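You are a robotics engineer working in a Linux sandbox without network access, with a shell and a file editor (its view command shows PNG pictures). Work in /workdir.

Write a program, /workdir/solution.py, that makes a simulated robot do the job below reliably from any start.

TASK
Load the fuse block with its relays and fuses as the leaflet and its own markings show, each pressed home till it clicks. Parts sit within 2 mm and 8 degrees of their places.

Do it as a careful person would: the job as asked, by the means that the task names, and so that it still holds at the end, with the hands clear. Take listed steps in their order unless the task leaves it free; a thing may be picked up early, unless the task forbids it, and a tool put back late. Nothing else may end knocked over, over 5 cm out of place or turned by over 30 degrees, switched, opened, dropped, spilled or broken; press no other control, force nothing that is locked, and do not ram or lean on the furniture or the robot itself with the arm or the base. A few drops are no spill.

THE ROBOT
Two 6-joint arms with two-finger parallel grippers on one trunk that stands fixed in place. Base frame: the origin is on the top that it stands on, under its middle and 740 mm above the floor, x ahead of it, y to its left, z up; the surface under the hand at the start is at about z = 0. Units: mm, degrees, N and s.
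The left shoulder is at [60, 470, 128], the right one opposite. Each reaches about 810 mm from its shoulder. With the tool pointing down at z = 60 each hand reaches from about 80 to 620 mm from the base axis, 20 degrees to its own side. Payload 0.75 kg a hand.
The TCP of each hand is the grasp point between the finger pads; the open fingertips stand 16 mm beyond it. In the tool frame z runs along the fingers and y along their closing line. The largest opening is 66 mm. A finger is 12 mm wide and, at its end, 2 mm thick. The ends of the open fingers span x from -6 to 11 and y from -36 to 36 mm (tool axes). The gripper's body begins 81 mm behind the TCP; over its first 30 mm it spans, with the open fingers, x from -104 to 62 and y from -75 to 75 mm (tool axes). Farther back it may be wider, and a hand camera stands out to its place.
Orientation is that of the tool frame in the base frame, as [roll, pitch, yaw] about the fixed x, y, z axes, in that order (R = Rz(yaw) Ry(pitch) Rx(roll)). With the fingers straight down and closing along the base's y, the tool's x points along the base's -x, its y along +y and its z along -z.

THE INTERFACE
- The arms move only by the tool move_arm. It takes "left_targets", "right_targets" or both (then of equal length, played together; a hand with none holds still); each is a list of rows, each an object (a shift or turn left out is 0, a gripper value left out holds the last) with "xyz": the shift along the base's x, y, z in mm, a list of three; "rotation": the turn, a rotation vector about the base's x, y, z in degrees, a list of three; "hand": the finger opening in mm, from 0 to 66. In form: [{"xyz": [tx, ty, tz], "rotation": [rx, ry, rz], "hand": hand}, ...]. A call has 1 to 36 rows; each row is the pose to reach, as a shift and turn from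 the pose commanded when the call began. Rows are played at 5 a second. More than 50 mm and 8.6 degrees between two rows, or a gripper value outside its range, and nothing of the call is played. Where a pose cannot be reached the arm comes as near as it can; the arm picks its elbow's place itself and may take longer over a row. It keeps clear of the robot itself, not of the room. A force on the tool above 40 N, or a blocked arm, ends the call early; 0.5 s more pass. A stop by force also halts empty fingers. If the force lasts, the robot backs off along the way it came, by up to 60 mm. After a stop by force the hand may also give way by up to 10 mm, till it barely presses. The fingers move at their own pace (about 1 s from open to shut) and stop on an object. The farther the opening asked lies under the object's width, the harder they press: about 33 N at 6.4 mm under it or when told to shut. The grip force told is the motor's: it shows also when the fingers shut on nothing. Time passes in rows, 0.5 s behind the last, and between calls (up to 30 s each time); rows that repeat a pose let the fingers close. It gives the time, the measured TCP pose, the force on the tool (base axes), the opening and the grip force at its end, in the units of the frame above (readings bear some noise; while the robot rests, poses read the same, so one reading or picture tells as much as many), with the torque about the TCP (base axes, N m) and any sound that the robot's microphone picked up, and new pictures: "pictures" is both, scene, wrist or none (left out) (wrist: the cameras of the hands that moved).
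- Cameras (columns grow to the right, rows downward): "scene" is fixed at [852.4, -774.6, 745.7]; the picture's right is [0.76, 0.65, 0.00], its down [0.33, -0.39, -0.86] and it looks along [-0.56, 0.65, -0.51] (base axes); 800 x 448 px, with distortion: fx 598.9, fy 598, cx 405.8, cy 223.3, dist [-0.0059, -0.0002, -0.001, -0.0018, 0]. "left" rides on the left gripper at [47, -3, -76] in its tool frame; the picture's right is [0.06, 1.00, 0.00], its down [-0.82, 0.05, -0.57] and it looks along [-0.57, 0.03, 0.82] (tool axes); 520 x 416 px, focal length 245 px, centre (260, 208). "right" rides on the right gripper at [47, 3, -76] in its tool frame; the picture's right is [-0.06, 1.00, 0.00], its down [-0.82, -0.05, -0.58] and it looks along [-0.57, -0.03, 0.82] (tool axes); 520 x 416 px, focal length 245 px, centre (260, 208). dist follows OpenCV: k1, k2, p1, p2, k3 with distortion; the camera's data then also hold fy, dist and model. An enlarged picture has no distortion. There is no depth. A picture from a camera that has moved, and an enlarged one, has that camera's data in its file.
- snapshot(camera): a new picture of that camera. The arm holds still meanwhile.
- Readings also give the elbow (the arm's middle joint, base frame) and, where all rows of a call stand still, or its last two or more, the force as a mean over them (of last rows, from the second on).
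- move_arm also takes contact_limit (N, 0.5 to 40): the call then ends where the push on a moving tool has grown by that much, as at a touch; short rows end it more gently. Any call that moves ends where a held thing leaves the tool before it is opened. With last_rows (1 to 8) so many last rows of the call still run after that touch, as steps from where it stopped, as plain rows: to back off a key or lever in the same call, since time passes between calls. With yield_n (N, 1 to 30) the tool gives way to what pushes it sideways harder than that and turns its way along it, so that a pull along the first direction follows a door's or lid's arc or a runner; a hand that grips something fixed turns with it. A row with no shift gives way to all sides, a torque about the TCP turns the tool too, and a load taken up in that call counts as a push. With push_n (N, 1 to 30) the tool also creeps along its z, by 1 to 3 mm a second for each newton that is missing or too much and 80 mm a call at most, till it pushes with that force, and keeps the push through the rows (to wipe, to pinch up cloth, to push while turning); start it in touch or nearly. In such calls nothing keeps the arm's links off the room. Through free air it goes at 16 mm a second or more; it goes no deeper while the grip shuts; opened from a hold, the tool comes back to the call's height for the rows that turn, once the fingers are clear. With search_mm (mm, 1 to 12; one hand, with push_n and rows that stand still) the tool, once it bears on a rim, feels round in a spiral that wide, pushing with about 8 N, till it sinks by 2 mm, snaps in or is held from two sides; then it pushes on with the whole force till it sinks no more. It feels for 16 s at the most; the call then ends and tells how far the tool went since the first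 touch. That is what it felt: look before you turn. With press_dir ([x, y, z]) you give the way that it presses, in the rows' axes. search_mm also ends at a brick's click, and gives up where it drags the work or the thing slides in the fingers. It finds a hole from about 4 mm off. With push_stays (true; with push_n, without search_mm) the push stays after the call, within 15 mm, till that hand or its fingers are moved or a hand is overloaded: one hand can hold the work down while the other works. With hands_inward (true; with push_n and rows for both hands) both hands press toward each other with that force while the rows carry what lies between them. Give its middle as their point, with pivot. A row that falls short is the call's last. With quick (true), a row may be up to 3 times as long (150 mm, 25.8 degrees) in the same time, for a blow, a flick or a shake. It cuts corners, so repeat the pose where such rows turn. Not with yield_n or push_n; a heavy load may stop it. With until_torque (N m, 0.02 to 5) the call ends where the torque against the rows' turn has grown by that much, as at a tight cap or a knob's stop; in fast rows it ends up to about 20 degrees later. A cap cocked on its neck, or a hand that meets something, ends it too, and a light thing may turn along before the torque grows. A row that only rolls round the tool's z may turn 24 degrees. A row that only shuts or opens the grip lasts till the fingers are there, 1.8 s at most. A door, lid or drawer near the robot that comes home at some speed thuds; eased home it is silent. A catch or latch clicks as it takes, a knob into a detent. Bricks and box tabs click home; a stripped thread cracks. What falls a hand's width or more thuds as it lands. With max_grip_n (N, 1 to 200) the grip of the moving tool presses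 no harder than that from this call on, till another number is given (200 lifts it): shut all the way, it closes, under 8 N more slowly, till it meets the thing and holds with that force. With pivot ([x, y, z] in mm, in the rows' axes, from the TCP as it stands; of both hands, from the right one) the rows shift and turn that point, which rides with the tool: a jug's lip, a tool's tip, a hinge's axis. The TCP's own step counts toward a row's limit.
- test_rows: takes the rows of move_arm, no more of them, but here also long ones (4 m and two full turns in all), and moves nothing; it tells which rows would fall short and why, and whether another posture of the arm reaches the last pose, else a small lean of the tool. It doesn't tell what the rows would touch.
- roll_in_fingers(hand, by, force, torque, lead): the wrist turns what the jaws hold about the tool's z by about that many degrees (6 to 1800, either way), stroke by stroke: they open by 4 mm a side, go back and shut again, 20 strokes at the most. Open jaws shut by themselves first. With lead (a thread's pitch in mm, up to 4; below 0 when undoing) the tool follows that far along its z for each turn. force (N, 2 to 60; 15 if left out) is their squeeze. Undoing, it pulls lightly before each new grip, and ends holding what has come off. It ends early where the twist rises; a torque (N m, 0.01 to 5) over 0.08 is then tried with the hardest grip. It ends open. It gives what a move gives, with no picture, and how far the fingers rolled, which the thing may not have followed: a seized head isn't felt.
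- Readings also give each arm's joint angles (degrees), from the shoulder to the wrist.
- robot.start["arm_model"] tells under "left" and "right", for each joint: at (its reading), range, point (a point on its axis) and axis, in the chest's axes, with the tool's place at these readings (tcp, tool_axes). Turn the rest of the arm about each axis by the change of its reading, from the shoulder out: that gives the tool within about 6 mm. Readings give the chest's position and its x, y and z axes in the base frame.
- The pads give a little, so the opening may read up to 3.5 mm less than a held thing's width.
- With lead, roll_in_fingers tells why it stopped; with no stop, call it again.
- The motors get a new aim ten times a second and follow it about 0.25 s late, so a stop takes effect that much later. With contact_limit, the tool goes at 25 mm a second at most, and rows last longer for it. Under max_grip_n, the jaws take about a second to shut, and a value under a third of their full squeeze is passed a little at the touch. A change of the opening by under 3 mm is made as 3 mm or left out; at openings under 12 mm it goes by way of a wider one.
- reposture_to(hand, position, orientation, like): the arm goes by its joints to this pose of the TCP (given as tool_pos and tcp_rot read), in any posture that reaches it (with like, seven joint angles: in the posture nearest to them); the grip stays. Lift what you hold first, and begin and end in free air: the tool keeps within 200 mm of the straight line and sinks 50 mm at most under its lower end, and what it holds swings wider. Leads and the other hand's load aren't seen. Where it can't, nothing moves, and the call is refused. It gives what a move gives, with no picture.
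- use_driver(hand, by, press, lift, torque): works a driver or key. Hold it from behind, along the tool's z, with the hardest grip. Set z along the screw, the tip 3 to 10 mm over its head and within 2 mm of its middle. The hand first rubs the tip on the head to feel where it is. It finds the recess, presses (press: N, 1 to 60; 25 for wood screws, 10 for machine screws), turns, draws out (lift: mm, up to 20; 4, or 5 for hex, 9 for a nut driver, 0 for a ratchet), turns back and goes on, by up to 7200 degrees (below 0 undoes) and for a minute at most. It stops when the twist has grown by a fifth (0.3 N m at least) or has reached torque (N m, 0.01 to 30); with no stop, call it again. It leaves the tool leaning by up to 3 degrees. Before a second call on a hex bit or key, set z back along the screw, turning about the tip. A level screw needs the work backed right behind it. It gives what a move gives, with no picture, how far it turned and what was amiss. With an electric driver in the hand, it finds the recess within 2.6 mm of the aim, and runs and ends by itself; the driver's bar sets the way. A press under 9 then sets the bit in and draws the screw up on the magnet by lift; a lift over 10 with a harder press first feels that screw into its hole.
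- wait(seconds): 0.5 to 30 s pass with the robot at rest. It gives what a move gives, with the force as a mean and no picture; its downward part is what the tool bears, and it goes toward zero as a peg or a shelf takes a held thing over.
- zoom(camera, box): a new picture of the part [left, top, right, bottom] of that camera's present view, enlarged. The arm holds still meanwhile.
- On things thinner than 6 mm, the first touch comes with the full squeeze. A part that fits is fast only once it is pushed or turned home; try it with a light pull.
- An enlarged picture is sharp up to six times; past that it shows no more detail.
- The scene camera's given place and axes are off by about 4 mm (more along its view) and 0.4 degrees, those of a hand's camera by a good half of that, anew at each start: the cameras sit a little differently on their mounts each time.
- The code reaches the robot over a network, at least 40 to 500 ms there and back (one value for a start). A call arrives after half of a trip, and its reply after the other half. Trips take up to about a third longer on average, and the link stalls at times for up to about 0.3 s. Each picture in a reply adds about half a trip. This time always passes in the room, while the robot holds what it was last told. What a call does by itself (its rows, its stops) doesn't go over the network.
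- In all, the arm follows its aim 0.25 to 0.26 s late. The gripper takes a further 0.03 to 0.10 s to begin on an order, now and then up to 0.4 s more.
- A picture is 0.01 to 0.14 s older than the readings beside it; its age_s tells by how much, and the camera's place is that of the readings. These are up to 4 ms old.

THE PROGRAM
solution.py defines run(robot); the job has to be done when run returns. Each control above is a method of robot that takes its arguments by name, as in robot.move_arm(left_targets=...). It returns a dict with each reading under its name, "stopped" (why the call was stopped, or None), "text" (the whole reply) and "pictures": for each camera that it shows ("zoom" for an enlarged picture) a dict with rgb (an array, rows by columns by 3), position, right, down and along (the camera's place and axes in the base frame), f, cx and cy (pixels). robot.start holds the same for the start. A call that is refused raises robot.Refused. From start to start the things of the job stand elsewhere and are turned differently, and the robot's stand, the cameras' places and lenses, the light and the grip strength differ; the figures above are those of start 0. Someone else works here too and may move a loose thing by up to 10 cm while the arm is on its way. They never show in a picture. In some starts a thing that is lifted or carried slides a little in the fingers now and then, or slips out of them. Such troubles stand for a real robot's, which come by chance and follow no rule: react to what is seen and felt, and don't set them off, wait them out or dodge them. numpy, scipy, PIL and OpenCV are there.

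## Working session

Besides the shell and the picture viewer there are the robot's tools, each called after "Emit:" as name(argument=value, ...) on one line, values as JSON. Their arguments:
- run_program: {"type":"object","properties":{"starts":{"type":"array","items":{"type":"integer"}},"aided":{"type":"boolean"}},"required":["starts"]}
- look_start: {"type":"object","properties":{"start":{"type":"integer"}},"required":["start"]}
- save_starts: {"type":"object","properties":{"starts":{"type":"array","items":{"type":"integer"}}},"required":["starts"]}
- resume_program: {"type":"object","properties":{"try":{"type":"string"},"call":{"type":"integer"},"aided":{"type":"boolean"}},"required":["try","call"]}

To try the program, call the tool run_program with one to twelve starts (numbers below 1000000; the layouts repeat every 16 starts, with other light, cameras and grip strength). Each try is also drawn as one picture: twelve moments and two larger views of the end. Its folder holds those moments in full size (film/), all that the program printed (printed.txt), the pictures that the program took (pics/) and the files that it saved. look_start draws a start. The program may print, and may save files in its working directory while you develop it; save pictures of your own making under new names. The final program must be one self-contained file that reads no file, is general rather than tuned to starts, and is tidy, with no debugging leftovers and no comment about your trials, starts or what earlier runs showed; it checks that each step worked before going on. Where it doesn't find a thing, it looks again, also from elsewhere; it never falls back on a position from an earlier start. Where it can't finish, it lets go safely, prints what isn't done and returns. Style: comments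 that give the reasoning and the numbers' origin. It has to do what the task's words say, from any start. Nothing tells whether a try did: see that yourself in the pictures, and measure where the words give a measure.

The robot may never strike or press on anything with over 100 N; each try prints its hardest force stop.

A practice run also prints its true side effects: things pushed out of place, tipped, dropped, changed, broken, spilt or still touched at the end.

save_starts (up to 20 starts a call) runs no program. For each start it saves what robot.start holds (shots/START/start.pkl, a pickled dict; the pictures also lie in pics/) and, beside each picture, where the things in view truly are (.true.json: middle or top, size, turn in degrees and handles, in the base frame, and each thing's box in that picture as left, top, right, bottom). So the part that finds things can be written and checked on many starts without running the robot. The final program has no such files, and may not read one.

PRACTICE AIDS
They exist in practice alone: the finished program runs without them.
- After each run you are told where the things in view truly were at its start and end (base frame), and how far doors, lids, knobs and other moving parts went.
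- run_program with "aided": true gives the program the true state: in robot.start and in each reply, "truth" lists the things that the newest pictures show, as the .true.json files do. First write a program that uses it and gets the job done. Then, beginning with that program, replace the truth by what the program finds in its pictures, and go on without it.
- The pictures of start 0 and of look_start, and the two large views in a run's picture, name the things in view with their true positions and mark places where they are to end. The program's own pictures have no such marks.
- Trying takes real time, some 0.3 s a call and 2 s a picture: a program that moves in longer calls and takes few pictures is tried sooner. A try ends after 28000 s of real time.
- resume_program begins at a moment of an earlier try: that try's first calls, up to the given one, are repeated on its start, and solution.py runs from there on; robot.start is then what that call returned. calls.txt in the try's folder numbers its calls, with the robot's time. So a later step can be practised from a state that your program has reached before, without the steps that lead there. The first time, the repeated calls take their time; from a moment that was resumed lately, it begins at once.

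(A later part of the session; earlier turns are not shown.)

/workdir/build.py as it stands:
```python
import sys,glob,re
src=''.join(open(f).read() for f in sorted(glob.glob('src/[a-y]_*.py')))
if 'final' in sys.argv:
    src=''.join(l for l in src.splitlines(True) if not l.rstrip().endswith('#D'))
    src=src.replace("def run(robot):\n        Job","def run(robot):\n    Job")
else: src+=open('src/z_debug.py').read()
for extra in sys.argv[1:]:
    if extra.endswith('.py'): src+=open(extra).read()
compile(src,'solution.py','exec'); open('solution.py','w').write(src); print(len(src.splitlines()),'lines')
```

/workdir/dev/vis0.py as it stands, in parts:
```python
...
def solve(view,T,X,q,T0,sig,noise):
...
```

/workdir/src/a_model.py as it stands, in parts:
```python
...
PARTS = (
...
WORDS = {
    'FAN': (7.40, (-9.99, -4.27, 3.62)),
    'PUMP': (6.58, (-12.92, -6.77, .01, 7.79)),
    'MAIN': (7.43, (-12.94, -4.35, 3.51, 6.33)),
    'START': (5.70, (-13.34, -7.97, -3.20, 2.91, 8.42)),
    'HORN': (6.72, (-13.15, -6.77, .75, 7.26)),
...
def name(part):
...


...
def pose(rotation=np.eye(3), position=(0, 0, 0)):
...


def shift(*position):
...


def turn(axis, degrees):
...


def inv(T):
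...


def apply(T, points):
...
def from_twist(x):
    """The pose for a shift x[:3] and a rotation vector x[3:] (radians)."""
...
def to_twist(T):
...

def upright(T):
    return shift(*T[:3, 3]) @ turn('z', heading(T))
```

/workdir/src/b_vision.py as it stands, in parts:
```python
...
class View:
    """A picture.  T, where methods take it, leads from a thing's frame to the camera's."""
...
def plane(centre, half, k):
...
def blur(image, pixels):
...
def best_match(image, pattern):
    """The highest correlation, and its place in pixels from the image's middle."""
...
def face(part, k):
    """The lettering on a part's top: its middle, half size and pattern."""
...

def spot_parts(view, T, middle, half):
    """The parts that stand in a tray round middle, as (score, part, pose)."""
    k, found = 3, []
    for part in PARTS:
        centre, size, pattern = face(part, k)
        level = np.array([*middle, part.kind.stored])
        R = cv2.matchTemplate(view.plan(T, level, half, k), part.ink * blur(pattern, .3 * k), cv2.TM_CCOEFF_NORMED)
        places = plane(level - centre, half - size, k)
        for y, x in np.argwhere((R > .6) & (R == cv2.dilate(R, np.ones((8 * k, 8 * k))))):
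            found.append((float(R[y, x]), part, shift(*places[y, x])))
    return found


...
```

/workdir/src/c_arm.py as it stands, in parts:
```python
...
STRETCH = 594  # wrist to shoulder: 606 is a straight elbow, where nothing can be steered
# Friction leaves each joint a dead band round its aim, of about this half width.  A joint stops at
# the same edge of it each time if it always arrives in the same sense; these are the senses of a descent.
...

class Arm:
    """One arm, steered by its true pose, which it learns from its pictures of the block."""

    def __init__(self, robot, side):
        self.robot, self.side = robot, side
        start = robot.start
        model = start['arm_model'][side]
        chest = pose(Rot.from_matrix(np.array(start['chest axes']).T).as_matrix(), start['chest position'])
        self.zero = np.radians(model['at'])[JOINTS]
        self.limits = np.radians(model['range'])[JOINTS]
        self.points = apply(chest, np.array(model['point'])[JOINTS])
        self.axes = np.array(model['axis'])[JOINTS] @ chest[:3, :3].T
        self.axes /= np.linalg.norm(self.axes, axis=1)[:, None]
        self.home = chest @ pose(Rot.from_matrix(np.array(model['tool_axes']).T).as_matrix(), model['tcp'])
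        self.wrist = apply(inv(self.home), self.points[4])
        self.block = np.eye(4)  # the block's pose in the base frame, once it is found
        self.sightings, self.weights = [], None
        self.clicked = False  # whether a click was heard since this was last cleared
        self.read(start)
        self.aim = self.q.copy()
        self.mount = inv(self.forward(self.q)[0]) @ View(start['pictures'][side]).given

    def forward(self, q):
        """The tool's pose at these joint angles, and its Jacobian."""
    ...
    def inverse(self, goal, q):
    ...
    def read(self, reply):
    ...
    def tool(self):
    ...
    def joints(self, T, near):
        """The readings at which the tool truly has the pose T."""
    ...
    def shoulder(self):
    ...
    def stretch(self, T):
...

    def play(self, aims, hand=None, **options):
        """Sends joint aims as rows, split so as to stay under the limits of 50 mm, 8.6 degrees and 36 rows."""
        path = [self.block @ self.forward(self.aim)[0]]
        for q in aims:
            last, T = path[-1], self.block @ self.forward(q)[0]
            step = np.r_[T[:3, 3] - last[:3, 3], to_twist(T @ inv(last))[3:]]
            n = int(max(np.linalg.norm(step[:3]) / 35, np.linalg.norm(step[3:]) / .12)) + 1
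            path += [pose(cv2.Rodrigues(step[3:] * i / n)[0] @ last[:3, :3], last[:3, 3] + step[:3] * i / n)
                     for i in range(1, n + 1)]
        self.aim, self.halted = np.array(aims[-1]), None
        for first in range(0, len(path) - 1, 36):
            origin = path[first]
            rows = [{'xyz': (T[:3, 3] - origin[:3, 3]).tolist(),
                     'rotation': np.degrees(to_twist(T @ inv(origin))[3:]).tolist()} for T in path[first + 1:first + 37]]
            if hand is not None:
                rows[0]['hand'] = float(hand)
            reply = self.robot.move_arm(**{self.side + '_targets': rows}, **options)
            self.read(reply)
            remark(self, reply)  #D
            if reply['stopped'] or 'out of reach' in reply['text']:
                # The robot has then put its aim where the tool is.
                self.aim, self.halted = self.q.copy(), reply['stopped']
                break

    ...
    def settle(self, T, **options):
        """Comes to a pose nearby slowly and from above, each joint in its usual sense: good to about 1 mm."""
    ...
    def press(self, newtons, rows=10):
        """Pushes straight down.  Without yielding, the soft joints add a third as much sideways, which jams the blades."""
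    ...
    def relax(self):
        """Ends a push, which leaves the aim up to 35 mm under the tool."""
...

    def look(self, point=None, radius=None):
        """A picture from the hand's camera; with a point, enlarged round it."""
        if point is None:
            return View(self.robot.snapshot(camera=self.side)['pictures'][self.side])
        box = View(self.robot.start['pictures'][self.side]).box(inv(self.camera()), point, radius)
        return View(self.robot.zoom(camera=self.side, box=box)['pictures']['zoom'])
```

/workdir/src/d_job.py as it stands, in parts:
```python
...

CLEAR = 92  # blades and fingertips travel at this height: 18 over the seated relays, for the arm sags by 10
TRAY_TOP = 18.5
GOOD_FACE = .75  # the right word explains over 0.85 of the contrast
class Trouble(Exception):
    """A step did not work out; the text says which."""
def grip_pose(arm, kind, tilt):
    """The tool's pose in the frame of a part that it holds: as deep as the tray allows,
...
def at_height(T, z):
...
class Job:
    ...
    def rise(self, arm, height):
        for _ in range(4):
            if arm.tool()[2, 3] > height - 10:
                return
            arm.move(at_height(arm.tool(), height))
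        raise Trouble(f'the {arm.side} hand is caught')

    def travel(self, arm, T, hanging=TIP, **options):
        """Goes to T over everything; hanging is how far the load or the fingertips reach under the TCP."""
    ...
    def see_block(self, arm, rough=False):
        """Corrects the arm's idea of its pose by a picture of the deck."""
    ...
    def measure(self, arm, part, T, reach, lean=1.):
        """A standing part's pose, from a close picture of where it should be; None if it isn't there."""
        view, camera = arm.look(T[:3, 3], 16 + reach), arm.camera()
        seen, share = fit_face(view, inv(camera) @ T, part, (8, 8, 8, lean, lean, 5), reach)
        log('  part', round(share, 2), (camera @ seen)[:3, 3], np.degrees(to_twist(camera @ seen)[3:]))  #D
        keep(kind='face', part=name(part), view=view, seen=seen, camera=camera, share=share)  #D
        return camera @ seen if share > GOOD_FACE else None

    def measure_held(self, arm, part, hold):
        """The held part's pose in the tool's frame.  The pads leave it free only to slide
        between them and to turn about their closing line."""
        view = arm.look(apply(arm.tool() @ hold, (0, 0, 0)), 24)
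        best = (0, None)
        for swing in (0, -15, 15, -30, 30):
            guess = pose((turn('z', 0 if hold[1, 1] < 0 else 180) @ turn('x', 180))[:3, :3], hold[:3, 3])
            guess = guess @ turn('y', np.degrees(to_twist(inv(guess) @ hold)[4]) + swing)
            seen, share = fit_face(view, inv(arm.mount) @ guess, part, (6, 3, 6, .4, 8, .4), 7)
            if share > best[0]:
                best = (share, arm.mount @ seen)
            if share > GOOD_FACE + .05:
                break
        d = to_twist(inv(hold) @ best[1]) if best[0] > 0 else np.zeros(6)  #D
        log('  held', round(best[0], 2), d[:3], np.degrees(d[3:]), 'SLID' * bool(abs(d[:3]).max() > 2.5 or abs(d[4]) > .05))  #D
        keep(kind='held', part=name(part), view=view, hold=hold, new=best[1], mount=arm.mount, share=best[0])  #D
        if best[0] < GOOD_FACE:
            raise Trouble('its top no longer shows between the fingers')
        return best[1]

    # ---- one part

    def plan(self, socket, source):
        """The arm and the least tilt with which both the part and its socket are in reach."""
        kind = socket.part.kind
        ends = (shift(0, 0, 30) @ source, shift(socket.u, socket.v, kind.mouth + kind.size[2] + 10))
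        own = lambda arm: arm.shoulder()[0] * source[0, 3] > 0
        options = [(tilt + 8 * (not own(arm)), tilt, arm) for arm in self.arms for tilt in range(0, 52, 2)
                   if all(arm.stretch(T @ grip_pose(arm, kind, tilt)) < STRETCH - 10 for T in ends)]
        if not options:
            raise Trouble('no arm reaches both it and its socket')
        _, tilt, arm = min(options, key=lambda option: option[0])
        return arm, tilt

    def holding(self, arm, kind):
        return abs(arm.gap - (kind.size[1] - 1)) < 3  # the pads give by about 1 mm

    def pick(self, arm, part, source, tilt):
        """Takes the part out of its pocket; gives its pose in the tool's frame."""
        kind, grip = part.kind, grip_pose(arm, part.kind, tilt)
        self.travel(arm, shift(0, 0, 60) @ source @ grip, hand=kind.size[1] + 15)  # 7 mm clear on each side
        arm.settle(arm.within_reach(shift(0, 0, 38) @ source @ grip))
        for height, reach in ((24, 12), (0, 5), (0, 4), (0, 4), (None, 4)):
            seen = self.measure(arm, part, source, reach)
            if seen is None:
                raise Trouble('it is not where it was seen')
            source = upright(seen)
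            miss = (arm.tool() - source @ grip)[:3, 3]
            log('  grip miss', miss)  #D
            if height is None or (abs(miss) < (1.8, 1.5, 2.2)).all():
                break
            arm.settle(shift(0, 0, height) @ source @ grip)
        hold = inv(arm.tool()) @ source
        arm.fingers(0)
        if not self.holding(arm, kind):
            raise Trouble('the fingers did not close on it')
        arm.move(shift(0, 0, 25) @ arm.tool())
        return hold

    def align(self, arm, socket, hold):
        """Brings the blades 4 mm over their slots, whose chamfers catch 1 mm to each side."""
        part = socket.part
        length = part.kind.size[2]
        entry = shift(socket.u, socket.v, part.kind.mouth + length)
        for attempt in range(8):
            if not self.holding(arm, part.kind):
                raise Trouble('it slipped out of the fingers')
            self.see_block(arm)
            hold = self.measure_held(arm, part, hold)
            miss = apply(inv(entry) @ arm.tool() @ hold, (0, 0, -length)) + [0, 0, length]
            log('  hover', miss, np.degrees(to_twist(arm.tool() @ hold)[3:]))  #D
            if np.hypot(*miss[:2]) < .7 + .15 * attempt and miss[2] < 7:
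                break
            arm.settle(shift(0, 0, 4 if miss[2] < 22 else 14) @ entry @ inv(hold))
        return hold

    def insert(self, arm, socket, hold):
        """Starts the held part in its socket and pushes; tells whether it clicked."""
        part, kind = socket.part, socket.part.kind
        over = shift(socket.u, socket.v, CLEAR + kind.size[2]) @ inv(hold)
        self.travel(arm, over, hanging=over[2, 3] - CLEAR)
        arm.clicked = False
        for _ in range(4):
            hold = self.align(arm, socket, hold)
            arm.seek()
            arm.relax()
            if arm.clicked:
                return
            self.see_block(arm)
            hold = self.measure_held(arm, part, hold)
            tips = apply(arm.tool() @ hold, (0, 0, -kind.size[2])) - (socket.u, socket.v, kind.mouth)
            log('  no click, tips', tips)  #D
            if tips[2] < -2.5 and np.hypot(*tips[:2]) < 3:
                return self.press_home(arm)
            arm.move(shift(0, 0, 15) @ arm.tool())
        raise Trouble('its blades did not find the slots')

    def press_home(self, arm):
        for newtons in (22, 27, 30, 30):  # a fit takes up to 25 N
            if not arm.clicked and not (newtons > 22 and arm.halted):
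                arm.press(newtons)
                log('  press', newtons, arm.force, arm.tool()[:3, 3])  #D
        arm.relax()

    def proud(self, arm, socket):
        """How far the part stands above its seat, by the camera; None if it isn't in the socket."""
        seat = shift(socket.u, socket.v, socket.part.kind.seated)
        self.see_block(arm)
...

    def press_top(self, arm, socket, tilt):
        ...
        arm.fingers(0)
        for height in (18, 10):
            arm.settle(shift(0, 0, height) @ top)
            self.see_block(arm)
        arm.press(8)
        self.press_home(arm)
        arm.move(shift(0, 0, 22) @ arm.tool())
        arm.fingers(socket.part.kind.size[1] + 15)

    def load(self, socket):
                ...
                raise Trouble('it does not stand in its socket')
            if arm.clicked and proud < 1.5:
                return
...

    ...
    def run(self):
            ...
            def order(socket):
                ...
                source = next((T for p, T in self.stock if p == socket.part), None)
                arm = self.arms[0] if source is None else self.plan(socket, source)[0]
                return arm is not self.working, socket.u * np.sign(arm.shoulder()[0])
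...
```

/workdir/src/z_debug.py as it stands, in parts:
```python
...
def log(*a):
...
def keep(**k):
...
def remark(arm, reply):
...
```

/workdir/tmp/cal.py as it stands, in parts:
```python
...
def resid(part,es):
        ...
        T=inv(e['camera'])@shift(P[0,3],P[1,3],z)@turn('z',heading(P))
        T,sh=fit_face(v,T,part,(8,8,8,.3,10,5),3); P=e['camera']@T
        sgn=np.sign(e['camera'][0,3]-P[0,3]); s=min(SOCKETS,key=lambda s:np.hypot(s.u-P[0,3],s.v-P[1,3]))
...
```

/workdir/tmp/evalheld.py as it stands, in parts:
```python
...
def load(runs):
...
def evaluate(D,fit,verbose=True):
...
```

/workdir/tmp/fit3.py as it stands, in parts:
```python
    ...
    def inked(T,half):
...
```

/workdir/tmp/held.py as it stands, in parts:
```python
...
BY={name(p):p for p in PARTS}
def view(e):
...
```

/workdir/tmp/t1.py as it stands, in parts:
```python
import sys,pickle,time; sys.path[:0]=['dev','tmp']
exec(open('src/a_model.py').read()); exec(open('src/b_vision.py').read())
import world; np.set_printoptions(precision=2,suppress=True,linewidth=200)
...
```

```bash
cd /workdir && cp -r src src_v1 && python - <<'E'
s=open('src/b_vision.py').read()
a=s.index("def spot_parts(")
s=s[:a]+'''def inked(view, T, part, centre, half, k):
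    """A plan of a part's top that keeps only strokes.  The fingers' shadows cross the lettering,
    and taken for ink they would put the blades 4 mm off."""
    plan = blur(view.plan(T, centre, np.add(half, 2), k), .1 * k)
    two_strokes = WORDS[part.text][0] * part.scale[1] * .4
    disc = cv2.getStructuringElement(cv2.MORPH_ELLIPSE, (round(two_strokes * k) | 1,) * 2)
    if part.ink > 0:
        ink = (plan - cv2.morphologyEx(plan, cv2.MORPH_OPEN, disc)) / 100
    else:
        ink = 1 - plan / (cv2.morphologyEx(plan, cv2.MORPH_CLOSE, disc) + 2)
    return ink[2 * k:-2 * k, 2 * k:-2 * k]


def spot_parts(view, T, middle, half):
    """The parts that stand in a tray round middle, as (score, part, pose)."""
    k, found = 3, []
    for part in PARTS:
        centre, size, pattern = face(part, k)
        level = np.array([*middle, part.kind.stored])
        R = cv2.matchTemplate(view.plan(T, level, half, k), part.ink * blur(pattern, .3 * k), cv2.TM_CCOEFF_NORMED)
        places = plane(level - centre, half - size, k)
        for y, x in np.argwhere((R > .7) & (R == cv2.dilate(R, np.ones((8 * k, 8 * k))))):
            found.append((float(R[y, x]), part, shift(*places[y, x])))
    return found


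def match_face(view, guesses, part, reach):
    """Slides the part's lettering round each guess at its T; gives (score, T), the best first."""
    k, found = 3, []
    centre, half, ink = face(part, k)
    for T in guesses:
        sight = inv(T)[:3, 3] / np.linalg.norm(T[:3, 3])
        for nearer in (0, -4, 4):
            trial = T @ shift(*sight * nearer)
            score, at = best_match(inked(view, trial, part, centre, half + reach, k), blur(ink, .4 * k))
            found.append((score, trial @ shift(*at / k, 0)))
    return sorted(found, key=lambda f: -f[0])


def fit_face(view, T, part, spread):
    """Refines a part's T on the lettering of its top.  spread is how far T may be off, in the
    part's axes.  Gives T and the share of the picture's contrast that the lettering explains."""
    k, prior, spread = 6, T, np.r_[spread[:3], np.radians(spread[3:])]
    centre, half, ink = face(part, k)
    X = plane(centre, half, k).reshape(-1, 3)
    for soft in (.7, .7, .5, .5, .4, .4) + (.25,) * 8:
        pattern = blur(ink, soft * k)
        image = blur(inked(view, T, part, centre, half, k), (soft - .08) * k)
        # Brightness and contrast are fitted 2.5 mm at a time.
        mean, level = blur(pattern, 2.5 * k), blur(image, 2.5 * k)
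        gain = (blur(pattern * image, 2.5 * k) - mean * level) / (blur(pattern ** 2, 2.5 * k) - mean ** 2 + 1e-4)
        gain = np.maximum(gain, .02)
        miss = (level + gain * (pattern - mean) - image).ravel()
        slope = np.stack([(g * gain).ravel() for g in np.gradient(pattern, 1 / k)[::-1]], 1)
        ray = X - inv(T)[:3, 3]
        slope = np.c_[slope, -(slope * ray[:, :2]).sum(1) / ray[:, 2]]
        J = np.c_[slope, np.cross(X, slope)]
        noise = 25 * miss.var() + 1e-7  # about 25 neighbouring samples err alike
        T = T @ from_twist(np.linalg.solve(J.T @ J / noise + np.diag(spread ** -2.),
                                           J.T @ miss / noise - to_twist(inv(prior) @ T) / spread ** 2))
    return T, 1 - miss.var() / ((image - level).var() + 1e-7)


def read_face(view, guesses, part, reach, spread):
    """The part's T and share, from the best of the guesses."""
    best = (guesses[0], 0)
    for score, T in match_face(view, guesses, part, reach)[:3]:
        if score > .4 and best[1] < .85:
            best = max(best, fit_face(view, T, part, spread), key=lambda fit: fit[1])
    return best
'''
open('src/b_vision.py','w').write(s)

s=open('src/a_model.py').read()
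s=s.replace('''def upright(T):''','''def between(A, B, mm, degrees):
    """Poses on the straight way from A to B, at most so far apart; B is the last."""
    way, spin = B[:3, 3] - A[:3, 3], to_twist(B @ inv(A))[3:]
    n = int(max(np.linalg.norm(way) / mm, np.degrees(np.linalg.norm(spin)) / degrees)) + 1
    return [pose(cv2.Rodrigues(spin * i / n)[0] @ A[:3, :3], A[:3, 3] + way * i / n) for i in range(1, n + 1)]


def upright(T):''')
open('src/a_model.py','w').write(s)

s=open('src/c_arm.py').read()
a=s.index("# Friction leaves"); b=s.index("class Arm")
s=s[:a]+'''# Friction and weight stop each joint short of its aim: by about the first row when it has been
# turning back, by the second when forward.  Each move improves these figures.
LAGS = np.radians([[-.2, -2.4, -.85, -.2, -.2, -.15], [.2, 0, 0, .2, .2, .15]])


'''+s[b:]
s=s.replace("""        self.aim = self.q.copy()
        self.mount""","""        self.aim = None  # the joint angles last commanded, while they are known
        self.lags, self.sense = LAGS.copy(), np.ones(6, int)
        self.mount""")
a=s.index("    def play(self"); b=s.index("    def look(self")
s=s[:a]+'''    def anchor(self):
        """Aims where the tool is.  Rows count from the last aim, which a push or a stop leaves
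        up to 35 mm from the tool without telling where; only reposture_to takes a pose outright."""
        T, like = self.block @ self.forward(self.q)[0], np.insert(np.degrees(self.q), 2, 0)
        self.aim = self.q.copy()
        try:
            self.read(self.robot.reposture_to(hand=self.side, position=T[:3, 3].tolist(), like=like.tolist(),
                                              orientation=Rot.from_matrix(T[:3, :3]).as_euler('xyz', degrees=True).tolist()))
        except self.robot.Refused:
            log('  anchor refused', sys.exc_info()[1])  #D
            pass  # at the edge of its reach the robot has put its aim near the tool by itself

    def rows(self, path):
        origin = self.block @ self.forward(self.aim)[0]
        return [{'xyz': (T[:3, 3] - origin[:3, 3]).tolist(),
                 'rotation': np.degrees(to_twist(T @ inv(origin))[3:]).tolist()} for T in path]

    def play(self, aims, hand=None, **options):
        """Sends joint aims as rows, split so as to stay under the limits of 50 mm, 8.6 degrees and 36 rows."""
        path = [self.block @ self.forward(self.aim)[0]]
        for q in aims:
            path += between(path[-1], self.block @ self.forward(q)[0], 48, 8.4)
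        for first in range(1, len(path), 36):
            rows = self.rows(path[first:first + 36])
            if hand is not None:
                rows[0]['hand'] = float(hand)
            reply = self.robot.move_arm(**{self.side + '_targets': rows}, **options)
            self.read(reply)
            remark(self, reply)  #D
            self.halted = bool(reply['stopped']) or 'out of reach' in reply['text']
            if self.halted:
                return self.anchor()
            self.aim = self.inverse(inv(self.block) @ path[first:first + 36][-1], self.q)

    def leverage(self, q):
        """The shoulder's lag grows with the level distance of the wrist, which is 470 mm for LAGS."""
        level = np.hypot(*(apply(self.forward(q)[0], self.wrist) - self.shoulder())[:2])
        return np.array([1, level / 470, 1, 1, 1, 1])

    def lead(self, q):
        return self.lags[self.sense, range(6)] * self.leverage(q)

    def move(self, *poses, step=30, **options):
        """Goes straight through the poses, step mm to a row.  Ends within 1 to 3 mm of the last."""
        aims, q, here = [], self.q, self.tool()
        for T in map(self.within_reach, poses):
            turned = np.zeros(6)  # how far each joint has gone in its present sense
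            for i, on_the_way in enumerate(between(here, T, step, 6)):
                goal = self.joints(on_the_way, q)
                self.sense = np.where(abs(goal - q) > 3e-4, goal > q, self.sense)
                turned = np.where(turned * (goal - q) > 0, turned, 0) + goal - q
                if i == 0:
                    aims.append(q + self.lead(q))  # takes up the lags first, or the path would bend
                aims.append(goal + self.lead(goal))
                q = goal
            here = T
        self.play(aims + aims[-1:], **options)
        miss = (self.tool() - here)[:3, 3]  #D
        keep(kind='move', miss=miss, lags=self.lags.copy(), side=self.side, step=step, halted=self.halted)  #D
        if np.linalg.norm(miss) > 5: log('  move miss', miss, np.degrees(q - self.q), self.sense)  #D
        if not self.halted:
            # More than half a degree at once comes from touching something, not from friction.
            short = np.clip(q - self.q, -.009, .009) * (abs(turned) > .003)
            self.lags[self.sense, range(6)] += .5 * short / self.leverage(q)
            self.lags = np.clip(self.lags, LAGS - .008 - .6 * abs(LAGS), LAGS + .008 + .6 * abs(LAGS))

    def can_reach(self, *poses):
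        """Whether the arm gets through these poses without stretching out or meeting the robot's body."""
        if any(self.stretch(T) > STRETCH - 10 for T in poses):
            return False
        path = [self.block @ self.forward(self.joints(T, self.q))[0] for T in poses]
        reply = self.robot.test_rows(**{self.side + '_targets': self.rows(path)})
        log('  test', reply['text'][:300].replace('\\n', ' '))  #D
        return 'short by' not in reply['text']

    def fingers(self, opening):
        self.play([self.aim] * 3, hand=opening)

    def seek(self):
        """Goes down, feels for the hole within 3 mm and pushes in."""
        self.play([self.aim], push_n=20, search_mm=3, press_dir=[0, 0, -1])
        if not self.halted:
            self.anchor()

    def press_home(self):
        """Pushes straight down till it clicks; a fit takes up to 25 N.  Without yielding,
        the soft joints would add a third as much sideways, which jams the blades."""
        for newtons in (12, 22, 27, 30, 30):
            self.play([self.aim] * 10, push_n=newtons, yield_n=1, press_dir=[0, 0, -1])
            log('  press', newtons, self.force, self.tool()[:3, 3])  #D
            if self.clicked or self.halted:
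                break
        if not self.halted:
            self.anchor()

'''+s[b:]
s=s.replace("""        self.aim = None  # the joint angles last commanded, while they are known
""","""        self.aim = None  # the joint angles last commanded
        self.halted = False  # whether the last call was stopped or fell short
""")
s=s.replace("""@ View(start['pictures'][side]).given
""","""@ View(start['pictures'][side]).given
        self.anchor()
""")
open('src/c_arm.py','w').write(s)

s=open('src/d_job.py').read()
s=s.replace("CLEAR = 92  # blades and fingertips travel at this height: 18 over the seated relays, for the arm sags by 10","CLEAR = 88  # blades and fingertips travel at this height, 15 over the seated relays")
s=s.replace("if arm.tool()[2, 3] > height - 10:","if arm.tool()[2, 3] > height - 6:")
s=s.replace("""        seen, share = fit_face(view, inv(camera) @ T, part, (8, 8, 8, lean, lean, 5), reach)
""","""        seen, share = read_face(view, [inv(camera) @ T], part, reach, (8, 8, 8, lean, lean, 5))
""")
a=s.index("        best = (0, None)\n        for swing"); b=s.index("    # ---- one part")
s=s[:a]+'''        square = pose((turn('z', 0 if hold[1, 1] < 0 else 180) @ turn('x', 180))[:3, :3], hold[:3, 3])
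        square = square @ turn('y', np.degrees(to_twist(inv(square) @ hold)[4]))
        for swings, reach in (((0,), 5), (range(-48, 49, 6), 12)):
            guesses = [inv(arm.mount) @ shift(0, 0, 8) @ turn('y', s) @ shift(0, 0, -8) @ square for s in swings]
            seen, share = read_face(view, guesses, part, reach, (6, 3, 6, .4, 8, .4))
            if share > .85:
                break
        d = to_twist(inv(hold) @ arm.mount @ seen)  #D
        log('  held', round(share, 2), d[:3], np.degrees(d[3:]), 'SLID' * bool(abs(d[[0, 2]]).max() > 2 or abs(d[4]) > .05))  #D
        keep(kind='held', part=name(part), view=view, hold=hold, new=arm.mount @ seen, mount=arm.mount, share=share)  #D
        if share < GOOD_FACE:
            raise Trouble('its top no longer shows between the fingers')
        return arm.mount @ seen

'''+s[b:]
a=s.index("    def plan(self"); b=s.index("    def holding(")
s=s[:a]+'''    def options(self, socket, source):
        """The arms and tilts that are long enough for both the part and its socket, the most upright first."""
        kind = socket.part.kind
        ends = (shift(0, 0, 30) @ source, source, shift(socket.u, socket.v, kind.mouth + kind.size[2] + 12))
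        found = []
        for arm in self.arms:
            foreign = arm.shoulder()[0] * source[0, 3] < 0
            for tilt in (*range(-20, 0, 5), *range(0, 52, 2)):
                poses = [T @ grip_pose(arm, kind, tilt) for T in ends]
                # Within 160 mm of its own foot, the hand would meet it.
                clear = np.hypot(*(apply(poses[1], (0, 0, -100)) - arm.shoulder())[:2]) > 155
                if clear and all(arm.stretch(T) < STRETCH - 10 for T in poses):
                    found.append((abs(tilt) + 8 * foreign, arm, tilt, poses))
        return [option[1:] for option in sorted(found, key=lambda option: option[0])]

    def plan(self, socket, source):
        for arm, tilt, (above, at, over_socket) in self.options(socket, source):
            if arm.can_reach(at_height(above, 150), at, at_height(above, 100), over_socket):
                return arm, tilt
        raise Trouble('no arm reaches both it and its socket')

'''+s[b:]
s=s.replace("arm = self.arms[0] if source is None else self.plan(socket, source)[0]","arm = self.arms[0] if source is None else self.options(socket, source)[0][0]")
a=s.index("        self.travel(arm, shift(0, 0, 60) @ source"); b=s.index("        hold = inv(arm.tool()) @ source")
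s=s[:a]+'''        self.travel(arm, shift(0, 0, 60) @ source @ grip, hand=kind.size[1] + 20)  # 10 mm clear on each side
        arm.move(shift(0, 0, 35) @ source @ grip, step=15)
        for attempt in range(8):
            seen = self.measure(arm, part, source, 12 if attempt == 0 else 5)
            if seen is None:
                raise Trouble('it is not where it was seen')
            source = upright(seen)
            miss = (arm.tool() - source @ grip)[:3, 3]
            log('  grip miss', miss)  #D
            if (abs(miss) < (2.2, 1.8, 2.2)).all():
                break
            # The fingertips pass the top only when they are well in line.
            height = 0 if np.hypot(*miss[:2]) < (2.5 if miss[2] > 12 else 5) and miss[2] < 28 else 24
            arm.move(shift(0, 0, height) @ source @ grip, step=6)
        else:
            raise Trouble('the fingers could not be brought round it')
'''+s[b:]
s=s.replace("        arm.move(shift(0, 0, 25) @ arm.tool())\n        return hold","        arm.move(shift(0, 0, 20) @ arm.tool(), step=8)\n        return hold")
s=s.replace("            arm.settle(shift(0, 0, 4 if miss[2] < 22 else 14) @ entry @ inv(hold))","            arm.move(shift(0, 0, 4 if miss[2] < 25 and np.hypot(*miss[:2]) < 5 else 18) @ entry @ inv(hold), step=8)")
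s=s.replace("""            arm.seek()
            arm.relax()
""","""            arm.seek()
""")
a=s.index("    def press_home(self, arm)"); b=s.index("    def proud")
s=s[:a]+s[b:]
s=s.replace("return self.press_home(arm)","return arm.press_home()")
s=s.replace("arm.move(shift(0, 0, 15) @ arm.tool())","arm.move(shift(0, 0, 6 - tips[2]) @ arm.tool(), step=8)")
s=s.replace("""        for height in (18, 10):
            arm.settle(shift(0, 0, height) @ top)
            self.see_block(arm)
        arm.press(8)
        self.press_home(arm)
""","""        for height in (14, 9):
            arm.move(shift(0, 0, height) @ top, step=8)
            self.see_block(arm)
        arm.press_home()
""")
s=s.replace("arm.move(shift(0, 0, 22) @ arm.tool())","arm.move(shift(0, 0, 22) @ arm.tool(), step=8)")
s=s.replace("arm.clicked and proud < 1.5","arm.clicked and proud < 2.3")
s=s.replace("if np.hypot(*miss[:2]) < .7 + .15 * attempt and miss[2] < 7:","if np.hypot(*miss[:2]) < .8 + .15 * attempt and miss[2] < 7:")
open('src/d_job.py','w').write(s)
E
cat > tmp/evalheld2.py <<'E'
exec(open('tmp/evalheld.py').read().split("if __name__=='__main__':\n    evaluate")[0])
evaluate(load(sys.argv[1:]),lambda v,T,p,sp,reach:read_face(v,[T],p,reach,sp))
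L=pickle.load(open('runs/013_start5/log.pkl','rb'))
for run in sys.argv[1:]:
  for e in pickle.load(open(run+'/log.pkl','rb')):
    if e['kind']=='held' and e['share']<.7:
        hold=e['hold']; square = pose((turn('z', 0 if hold[1, 1] < 0 else 180) @ turn('x', 180))[:3, :3], hold[:3, 3]); square = square @ turn('y', np.degrees(to_twist(inv(square) @ hold)[4]))
        g=[inv(e['mount']) @ shift(0, 0, 8) @ turn('y', s) @ shift(0, 0, -8) @ square for s in range(-48,49,6)]
        T,sh=read_face(view(e),g,BY[e['part']],12,(6,3,6,.4,8,.4)); d=to_twist(inv(hold)@e['mount']@T); print(run,e['call'],sh,d[:3],np.degrees(d[3:]))
E
python tmp/evalheld2.py runs/010_start4 runs/013_* | cut -c1-140
sed -i 's/T,sh=fit_face(v,T,part,(8,8,8,.3,10,5),3)/T,sh=read_face(v,[T],part,3,(8,8,8,.3,10,5))/' tmp/cal.py; python tmp/cal.py runs/010_start4 runs/013_* | tee tmp/cal.txt | cut -c1-150
```

```text
black cube relay FAN      z,swing,tip [ 0.25 -0.13  0.26] tips [-0.2  1.8  0.5  0.2  0.2  1.3  0.3] share 0.92 0.92
grey cube relay PUMP      z,swing,tip [ 0.32  0.12 -0.4 ] tips [-0.5  0.1 -0.1 -0.6 -0.4] share 0.92 0.92
blue cube relay MAIN      z,swing,tip [ 0.54 -0.07  0.02] tips [ 0.6  0.5 -0.3  0.  -0.1] share 0.91 0.91
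brown cube relay START    z,swing,tip [ 0.19  0.1  -0.12] tips [-0.1 -0.1 -0.7 -0.5  0. ] share 0.95 0.94
white micro relay HORN    z,swing,tip [ 0.27  0.17 -0.26] tips [ 0.1 -0.3 -0.6  0.2 -0.6  0.5 -0.5] share 0.93 0.93
green micro relay FOG     z,swing,tip [ 0.43  0.48 -0.19] tips [-1.   0.3  0.1 -0.2 -0.4  0.2 -0.3] share 0.96 0.95
black micro relay WIPE    z,swing,tip [ 0.34 -0.23  0.09] tips [-0.2  1.2  0.   0.5  0.2 -0.7] share 0.94 0.0
yellow maxi fuse 20       z,swing,tip [ 0.32 -0.61  0.5 ] tips [ 0.6  0.9  0.4 -0.3  0.4  0.5  1.3] share 0.93 0.91
orange maxi fuse 40       z,swing,tip [ 1.22 -0.87  0.7 ] tips [ 1.   1.   0.4 -0.3  1.7  0.4] share 0.89 0.87
red maxi fuse 50          z,swing,tip [ 0.21  0.45 -0.49] tips [-0.4 -0.5 -0.5 -0.1  0.2 -1.1 -0.5] share 0.94 0.9
blue maxi fuse 60         z,swing,tip [ 0.13  0.2  -0.01] tips [ 0.7 -0.6 -0.  -0.2  0.9 -0.2  1. ] share 0.94 0.91
blue cartridge fuse 20    z,swing,tip [ 0.16  0.25 -0.08] tips [-0.1  0.1 -0.4 -0.9 -0.  -0.  -0.3] share 0.94 0.93
pink cartridge fuse 30    z,swing,tip [ 0.47 -0.2   0.15] tips [ 0.  -0.  -0.2  0.2  0.4  0.1 -0.3  0.1  0.5  0.6  0.3 -0.3  0.2  0.2] share
green cartridge fuse 40   z,swing,tip [ 0.38  0.   -0.17] tips [-0.2  0.3 -0.1 -0.7 -0.6] share 0.91 0.89
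red cartridge fuse 50     z,swing,tip [ 0.11  0.19 -0.24] tips [-0.2 -0.2  0.  -0.6 -0.4 -0.4  0.4] share 0.94 0.92
yellow cartridge fuse 60  z,swing,tip [ 0.45 -0.6   0.37] tips [ 1.3  0.4 -0.5 -0.1  1.1  0.3] share 0.91 0.9
median |tip| 0.35 90% 0.96
runs/013_start5 107 0.9494771 [-1.07  1.68  4.46] [ 0.41  0.81 -0.  ]
black cube relay FAN      24 was [-0.97 -0.18  0.93] -> (1.053, 1.066) sd [1.1  0.94] share 0.931 seat [ 0.38 -0.62  0.64  0.35  0.1 ]
grey cube relay PUMP      22 was [-0.84  1.45  0.8 ] -> (0.830, 0.811) sd [0.53 0.57] share 0.8 seat [ 0.28 -0.56  0.29 -0.07  0.35]
blue cube relay MAIN      23 was [-0.28  0.15  0.91] -> (0.831, 0.834) sd [0.47 1.04] share 0.915 seat [ 0.43 -0.61  0.58 -0.07 -0.15]
brown cube relay START    24 was [0.48 0.27 0.95] -> (0.837, 0.843) sd [0.81 0.56] share 0.959 seat [ 0.26  0.    0.33 -0.73 -0.01]
white micro relay HORN    24 was [-0.8   1.02  0.93] -> (0.667, 0.642) sd [0.9  0.65] share 0.933 seat [-0.19  0.99 -0.32  0.13  0.02]
green micro relay FOG     24 was [-0.27  0.26  0.97] -> (0.793, 0.786) sd [1.2  0.68] share 0.967 seat [-0.06  0.79 -0.27 -0.12  0.24]
black micro relay WIPE    24 was [-0.76  2.25  0.88] -> (0.666, 0.663) sd [1.11 5.35] share 0.876 seat [ 0.01  0.72 -0.15 -0.26 -0.11]
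yellow maxi fuse 20       24 was [0.9  0.51 0.93] -> (0.838, 0.835) sd [1.02 0.79] share 0.934 seat [-1.11  0.89 -0.44  0.01  0.03]
orange maxi fuse 40       22 was [0.27 0.7  0.9 ] -> (0.834, 0.823) sd [0.97 0.58] share 0.898 seat [-0.75  0.68 -0.29 -0.14 -0.37]
red maxi fuse 50          24 was [ 0.76 -0.41  0.96] -> (0.844, 0.839) sd [0.85 0.33] share 0.95 seat [-1.28 -0.26 -0.95 -0.2  -0.3 ]
blue maxi fuse 60         24 was [1.12 0.03 0.96] -> (0.853, 0.833) sd [1.1  0.44] share 0.958 seat [-1.73 -0.   -1.2  -0.12  0.01]
blue cartridge fuse 20    24 was [ 1.06 -0.13  0.96] -> (0.980, 0.975) sd [0.8  0.19] share 0.955 seat [-1.06  0.16 -0.43 -0.04 -0.23]
pink cartridge fuse 30    24 was [0.87 0.58 0.91] -> (0.972, 0.967) sd [0.88 0.82] share 0.914 seat [-0.91  1.   -0.07  0.01 -0.03]
green cartridge fuse 40   24 was [0.33 1.02 0.93] -> (0.975, 0.965) sd [0.77 1.4 ] share 0.925 seat [ 0.02  1.84  0.78  0.01 -0.22]
red cartridge fuse 50     24 was [ 1.18 -0.22  0.95] -> (0.981, 0.972) sd [0.68 0.41] share 0.947 seat [-0.79  0.05 -0.4  -0.06 -0.22]
yellow cartridge fuse 60  24 was [0.94 0.23 0.91] -> (0.988, 0.963) sd [0.8  0.27] share 0.917 seat [-0.88 -0.07 -0.57 -0.07 -0.06]
```

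```bash
cd /workdir && python build.py && wc -l src/*.py solution.py && cat src/a_model.py
```

```text
993 lines
  156 src/a_model.py
  239 src/b_vision.py
  230 src/c_arm.py
  339 src/d_job.py
   29 src/z_debug.py
  993 solution.py
 1986 total
"""Load the fuse block: cube relays, micro relays, maxi fuses, cartridge fuses.

The arms read their pose several millimetres and degrees wrong, so all that
matters is measured in the hand's own camera: the block by the lettering on its
deck, a part by the lettering on its top.

Lengths are in mm.  Poses are 4x4 matrices in the block's frame: the origin is
on the bench under the block's middle, u runs along the lettering, v up the
lettering and z up.  A part's frame lies in the middle of its top face.
"""
from collections import namedtuple
from functools import lru_cache

import cv2
import numpy as np
from scipy.spatial.transform import Rotation as Rot

# ------------------------------------------------------------------ the product
# The sizes in this section were measured on the block and its parts.

# size: along u, v and z, blades included.  stored, seated: the height of the
# top in a tray and when home.  mouth: the height of the socket's opening.
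Kind = namedtuple('Kind', 'name size stored seated mouth')
CUBE = Kind('cube relay', (28, 28, 37), 40.2, 73.3, 46)
MICRO = Kind('micro relay', (23, 15.5, 37), 40.2, 73.3, 46)
MAXI = Kind('maxi fuse', (29, 9, 33), 36.1, 69.3, 46)
CARTRIDGE = Kind('cartridge fuse', (14, 12, 27), 37.1, 61.3, 42)
STEPS = (CUBE, MICRO, MAXI, CARTRIDGE)  # the leaflet's steps 2 to 5

# ink: 1 for light lettering, -1 for dark.  scale: the lettering's size along u
# and v against the same word on the deck.  lift: how far up v it is centred.
Part = namedtuple('Part', 'kind text colour ink scale lift')
PARTS = (
    Part(CUBE, 'FAN', 'black', 1, (1.061, 1.070), 3.5),
    Part(CUBE, 'PUMP', 'grey', -1, (.825, .825), 3.5),
    Part(CUBE, 'MAIN', 'blue', 1, (.831, .837), 3.5),
    Part(CUBE, 'START', 'brown', 1, (.825, .835), 3.5),
    Part(MICRO, 'HORN', 'white', -1, (.666, .649), .3),
    Part(MICRO, 'FOG', 'green', 1, (.792, .786), .3),
    Part(MICRO, 'WIPE', 'black', 1, (.665, .667), .3),
    Part(MAXI, '20', 'yellow', -1, (.826, .825), 0),
    Part(MAXI, '40', 'orange', -1, (.827, .821), 0),
    Part(MAXI, '50', 'red', 1, (.838, .831), 0),
    Part(MAXI, '60', 'blue', 1, (.840, .819), 0),
    Part(CARTRIDGE, '20', 'blue', 1, (.972, .967), 0),
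    Part(CARTRIDGE, '30', 'pink', -1, (.961, .960), 0),
    Part(CARTRIDGE, '40', 'green', 1, (.973, .967), 0),
    Part(CARTRIDGE, '50', 'red', 1, (.973, .964), 0),
    Part(CARTRIDGE, '60', 'yellow', -1, (.978, .955), 0),
)

# Each socket takes the part that bears the word printed beside it on the deck.
Socket = namedtuple('Socket', 'part u v label_v')
DECK = 34.0
SOCKETS = tuple(
    Socket(next(p for p in PARTS if (p.kind, p.text) == (kind, text)), first + pitch * i, v, label_v)
    for kind, words, first, pitch, v, label_v in (
        (CUBE, 'FAN PUMP MAIN START', -93, 62, 50, 27.1),
        (MICRO, 'HORN FOG WIPE', -96, 48, -1, -17.65),
        (MAXI, '50 40', 50, 48, -1, -14.4),
        (MAXI, '60 20', 50, 48, -49, -62.4),
        (CARTRIDGE, '30 40 20 50 60 30', -104, 24, -49, -63.87))
    for i, text in enumerate(words.split()))
LABELS = tuple((s.part.text, s.u, s.label_v) for s in SOCKETS)

# The typeface as strokes (points x,y; capitals are 20 high, strokes 4 wide).
GLYPHS = {
    'A': '1.5,1.5 9,19 16.5,1.5; 5,6.5 13,6.5',
    'E': '14,18 2.5,18 2,2 15,2; 2,10 13.5,10',
    'F': '2,1.5 2,18 12.5,18; 2,9 12.5,9',
    'G': '16.5,15.5 13,18 8,18 3.5,16 2,10.5 3.5,4 7.5,1.5 13,2 17.5,3.5 17.5,9 12,9',
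    'H': '2.5,1.5 2.5,18; 14.5,1.5 14.5,18; 1.5,10 15.5,10',
    'I': '2,1.5 2,18',
    'M': '1.5,1.5 3,18.5 10,2 17,18.5 18.5,1.5',
    'N': '2,1.5 2.5,18.5 15,1 15,18',
    'O': '8.5,18 4,16 2,10 4,3.5 9.5,1.5 16,3.5 18,10 16,16 11,18 8.5,18',
    'P': '2,1.5 2,18 10.5,18 14,16 14,11.5 11,9 1.5,8.5',
    'R': '2,1.5 2,18 11,18 14.5,16 15,12 11.5,9 2,9; 10,9 15,1.5',
    'S': '14.5,16 11,18 6,18 3,16 3.5,11.5 15,8 15.5,4 13,1.5 6,0.5 2,3.5',
    'T': '2,18 15,18; 8.5,18 8.5,1.5',
    'U': '2,18 2,5 4.5,2.5 9,1.5 13,2.5 15,5.5 15,18',
    'W': '2.5,18 7.5,1 13.5,18.5 19.5,1 24.5,18',
    '0': '5,18 3,16 2,8.5 3.5,3 7,1.5 10.5,3 12,9 11,16 9,18 5,18',
    '2': '2.5,16 5.5,18 9.5,18 11.5,15.5 11,12 3,4.5 1.5,2 12.5,2',
    '3': '2,16 6,18.5 11,17 11.5,13 6.5,10 12,7.5 11.5,2.5 5,1.5 1.5,4.5',
    '4': '11.5,1.5 11,18.5 1.5,6 14.5,5.5',
    '5': '11,18 3,18 2.5,10 8.5,11.5 12.5,9 11.5,3 6,1.5 2,4',
    '6': '11,17 6.5,18.5 3.5,16.5 2,10 3.5,3 8,1.5 12,3.5 12,9.5 8.5,11.5 2.5,10',
}
# A word on the deck: its height, and where each letter begins, from its middle.
WORDS = {
    'FAN': (7.40, (-9.99, -4.27, 3.62)),
    'PUMP': (6.58, (-12.92, -6.77, .01, 7.79)),
    'MAIN': (7.43, (-12.94, -4.35, 3.51, 6.33)),
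    'START': (5.70, (-13.34, -7.97, -3.20, 2.91, 8.42)),
    'HORN': (6.72, (-13.15, -6.77, .75, 7.26)),
    'FOG': (7.50, (-10.67, -4.70, 3.45)),
    'WIPE': (7.54, (-13.71, -2.89, -.06, 6.87)),
    '40': (7.48, (-6.02, .15)),
    **{text: (7.48, (-5.62, .15)) for text in ('20', '30', '50', '60')},
}


def name(part):
    return f'{part.colour} {part.kind.name} {part.text}'


# ------------------------------------------------------------------------ poses

def pose(rotation=np.eye(3), position=(0, 0, 0)):
    T = np.eye(4)
    T[:3, :3], T[:3, 3] = rotation, position
    return T


def shift(*position):
    return pose(position=position)


def turn(axis, degrees):
    return pose(Rot.from_euler(axis, degrees, degrees=True).as_matrix())


def inv(T):
    return pose(T[:3, :3].T, -T[:3, :3].T @ T[:3, 3])


def apply(T, points):
    return np.asarray(points, float) @ T[:3, :3].T + T[:3, 3]


def from_twist(x):
    """The pose for a shift x[:3] and a rotation vector x[3:] (radians)."""
    return pose(cv2.Rodrigues(np.array(x[3:], float))[0], x[:3])


def to_twist(T):
    return np.r_[T[:3, 3], Rot.from_matrix(T[:3, :3]).as_rotvec()]


def heading(T):
    """The turn of a pose's first axis about the vertical, in degrees."""
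    return np.degrees(np.arctan2(T[1, 0], T[0, 0]))


def between(A, B, mm, degrees):
    """Poses on the straight way from A to B, at most so far apart; B is the last."""
    way, spin = B[:3, 3] - A[:3, 3], to_twist(B @ inv(A))[3:]
    n = int(max(np.linalg.norm(way) / mm, np.degrees(np.linalg.norm(spin)) / degrees)) + 1
    return [pose(cv2.Rodrigues(spin * i / n)[0] @ A[:3, :3], A[:3, 3] + way * i / n) for i in range(1, n + 1)]


def upright(T):
    return shift(*T[:3, 3]) @ turn('z', heading(T))
```

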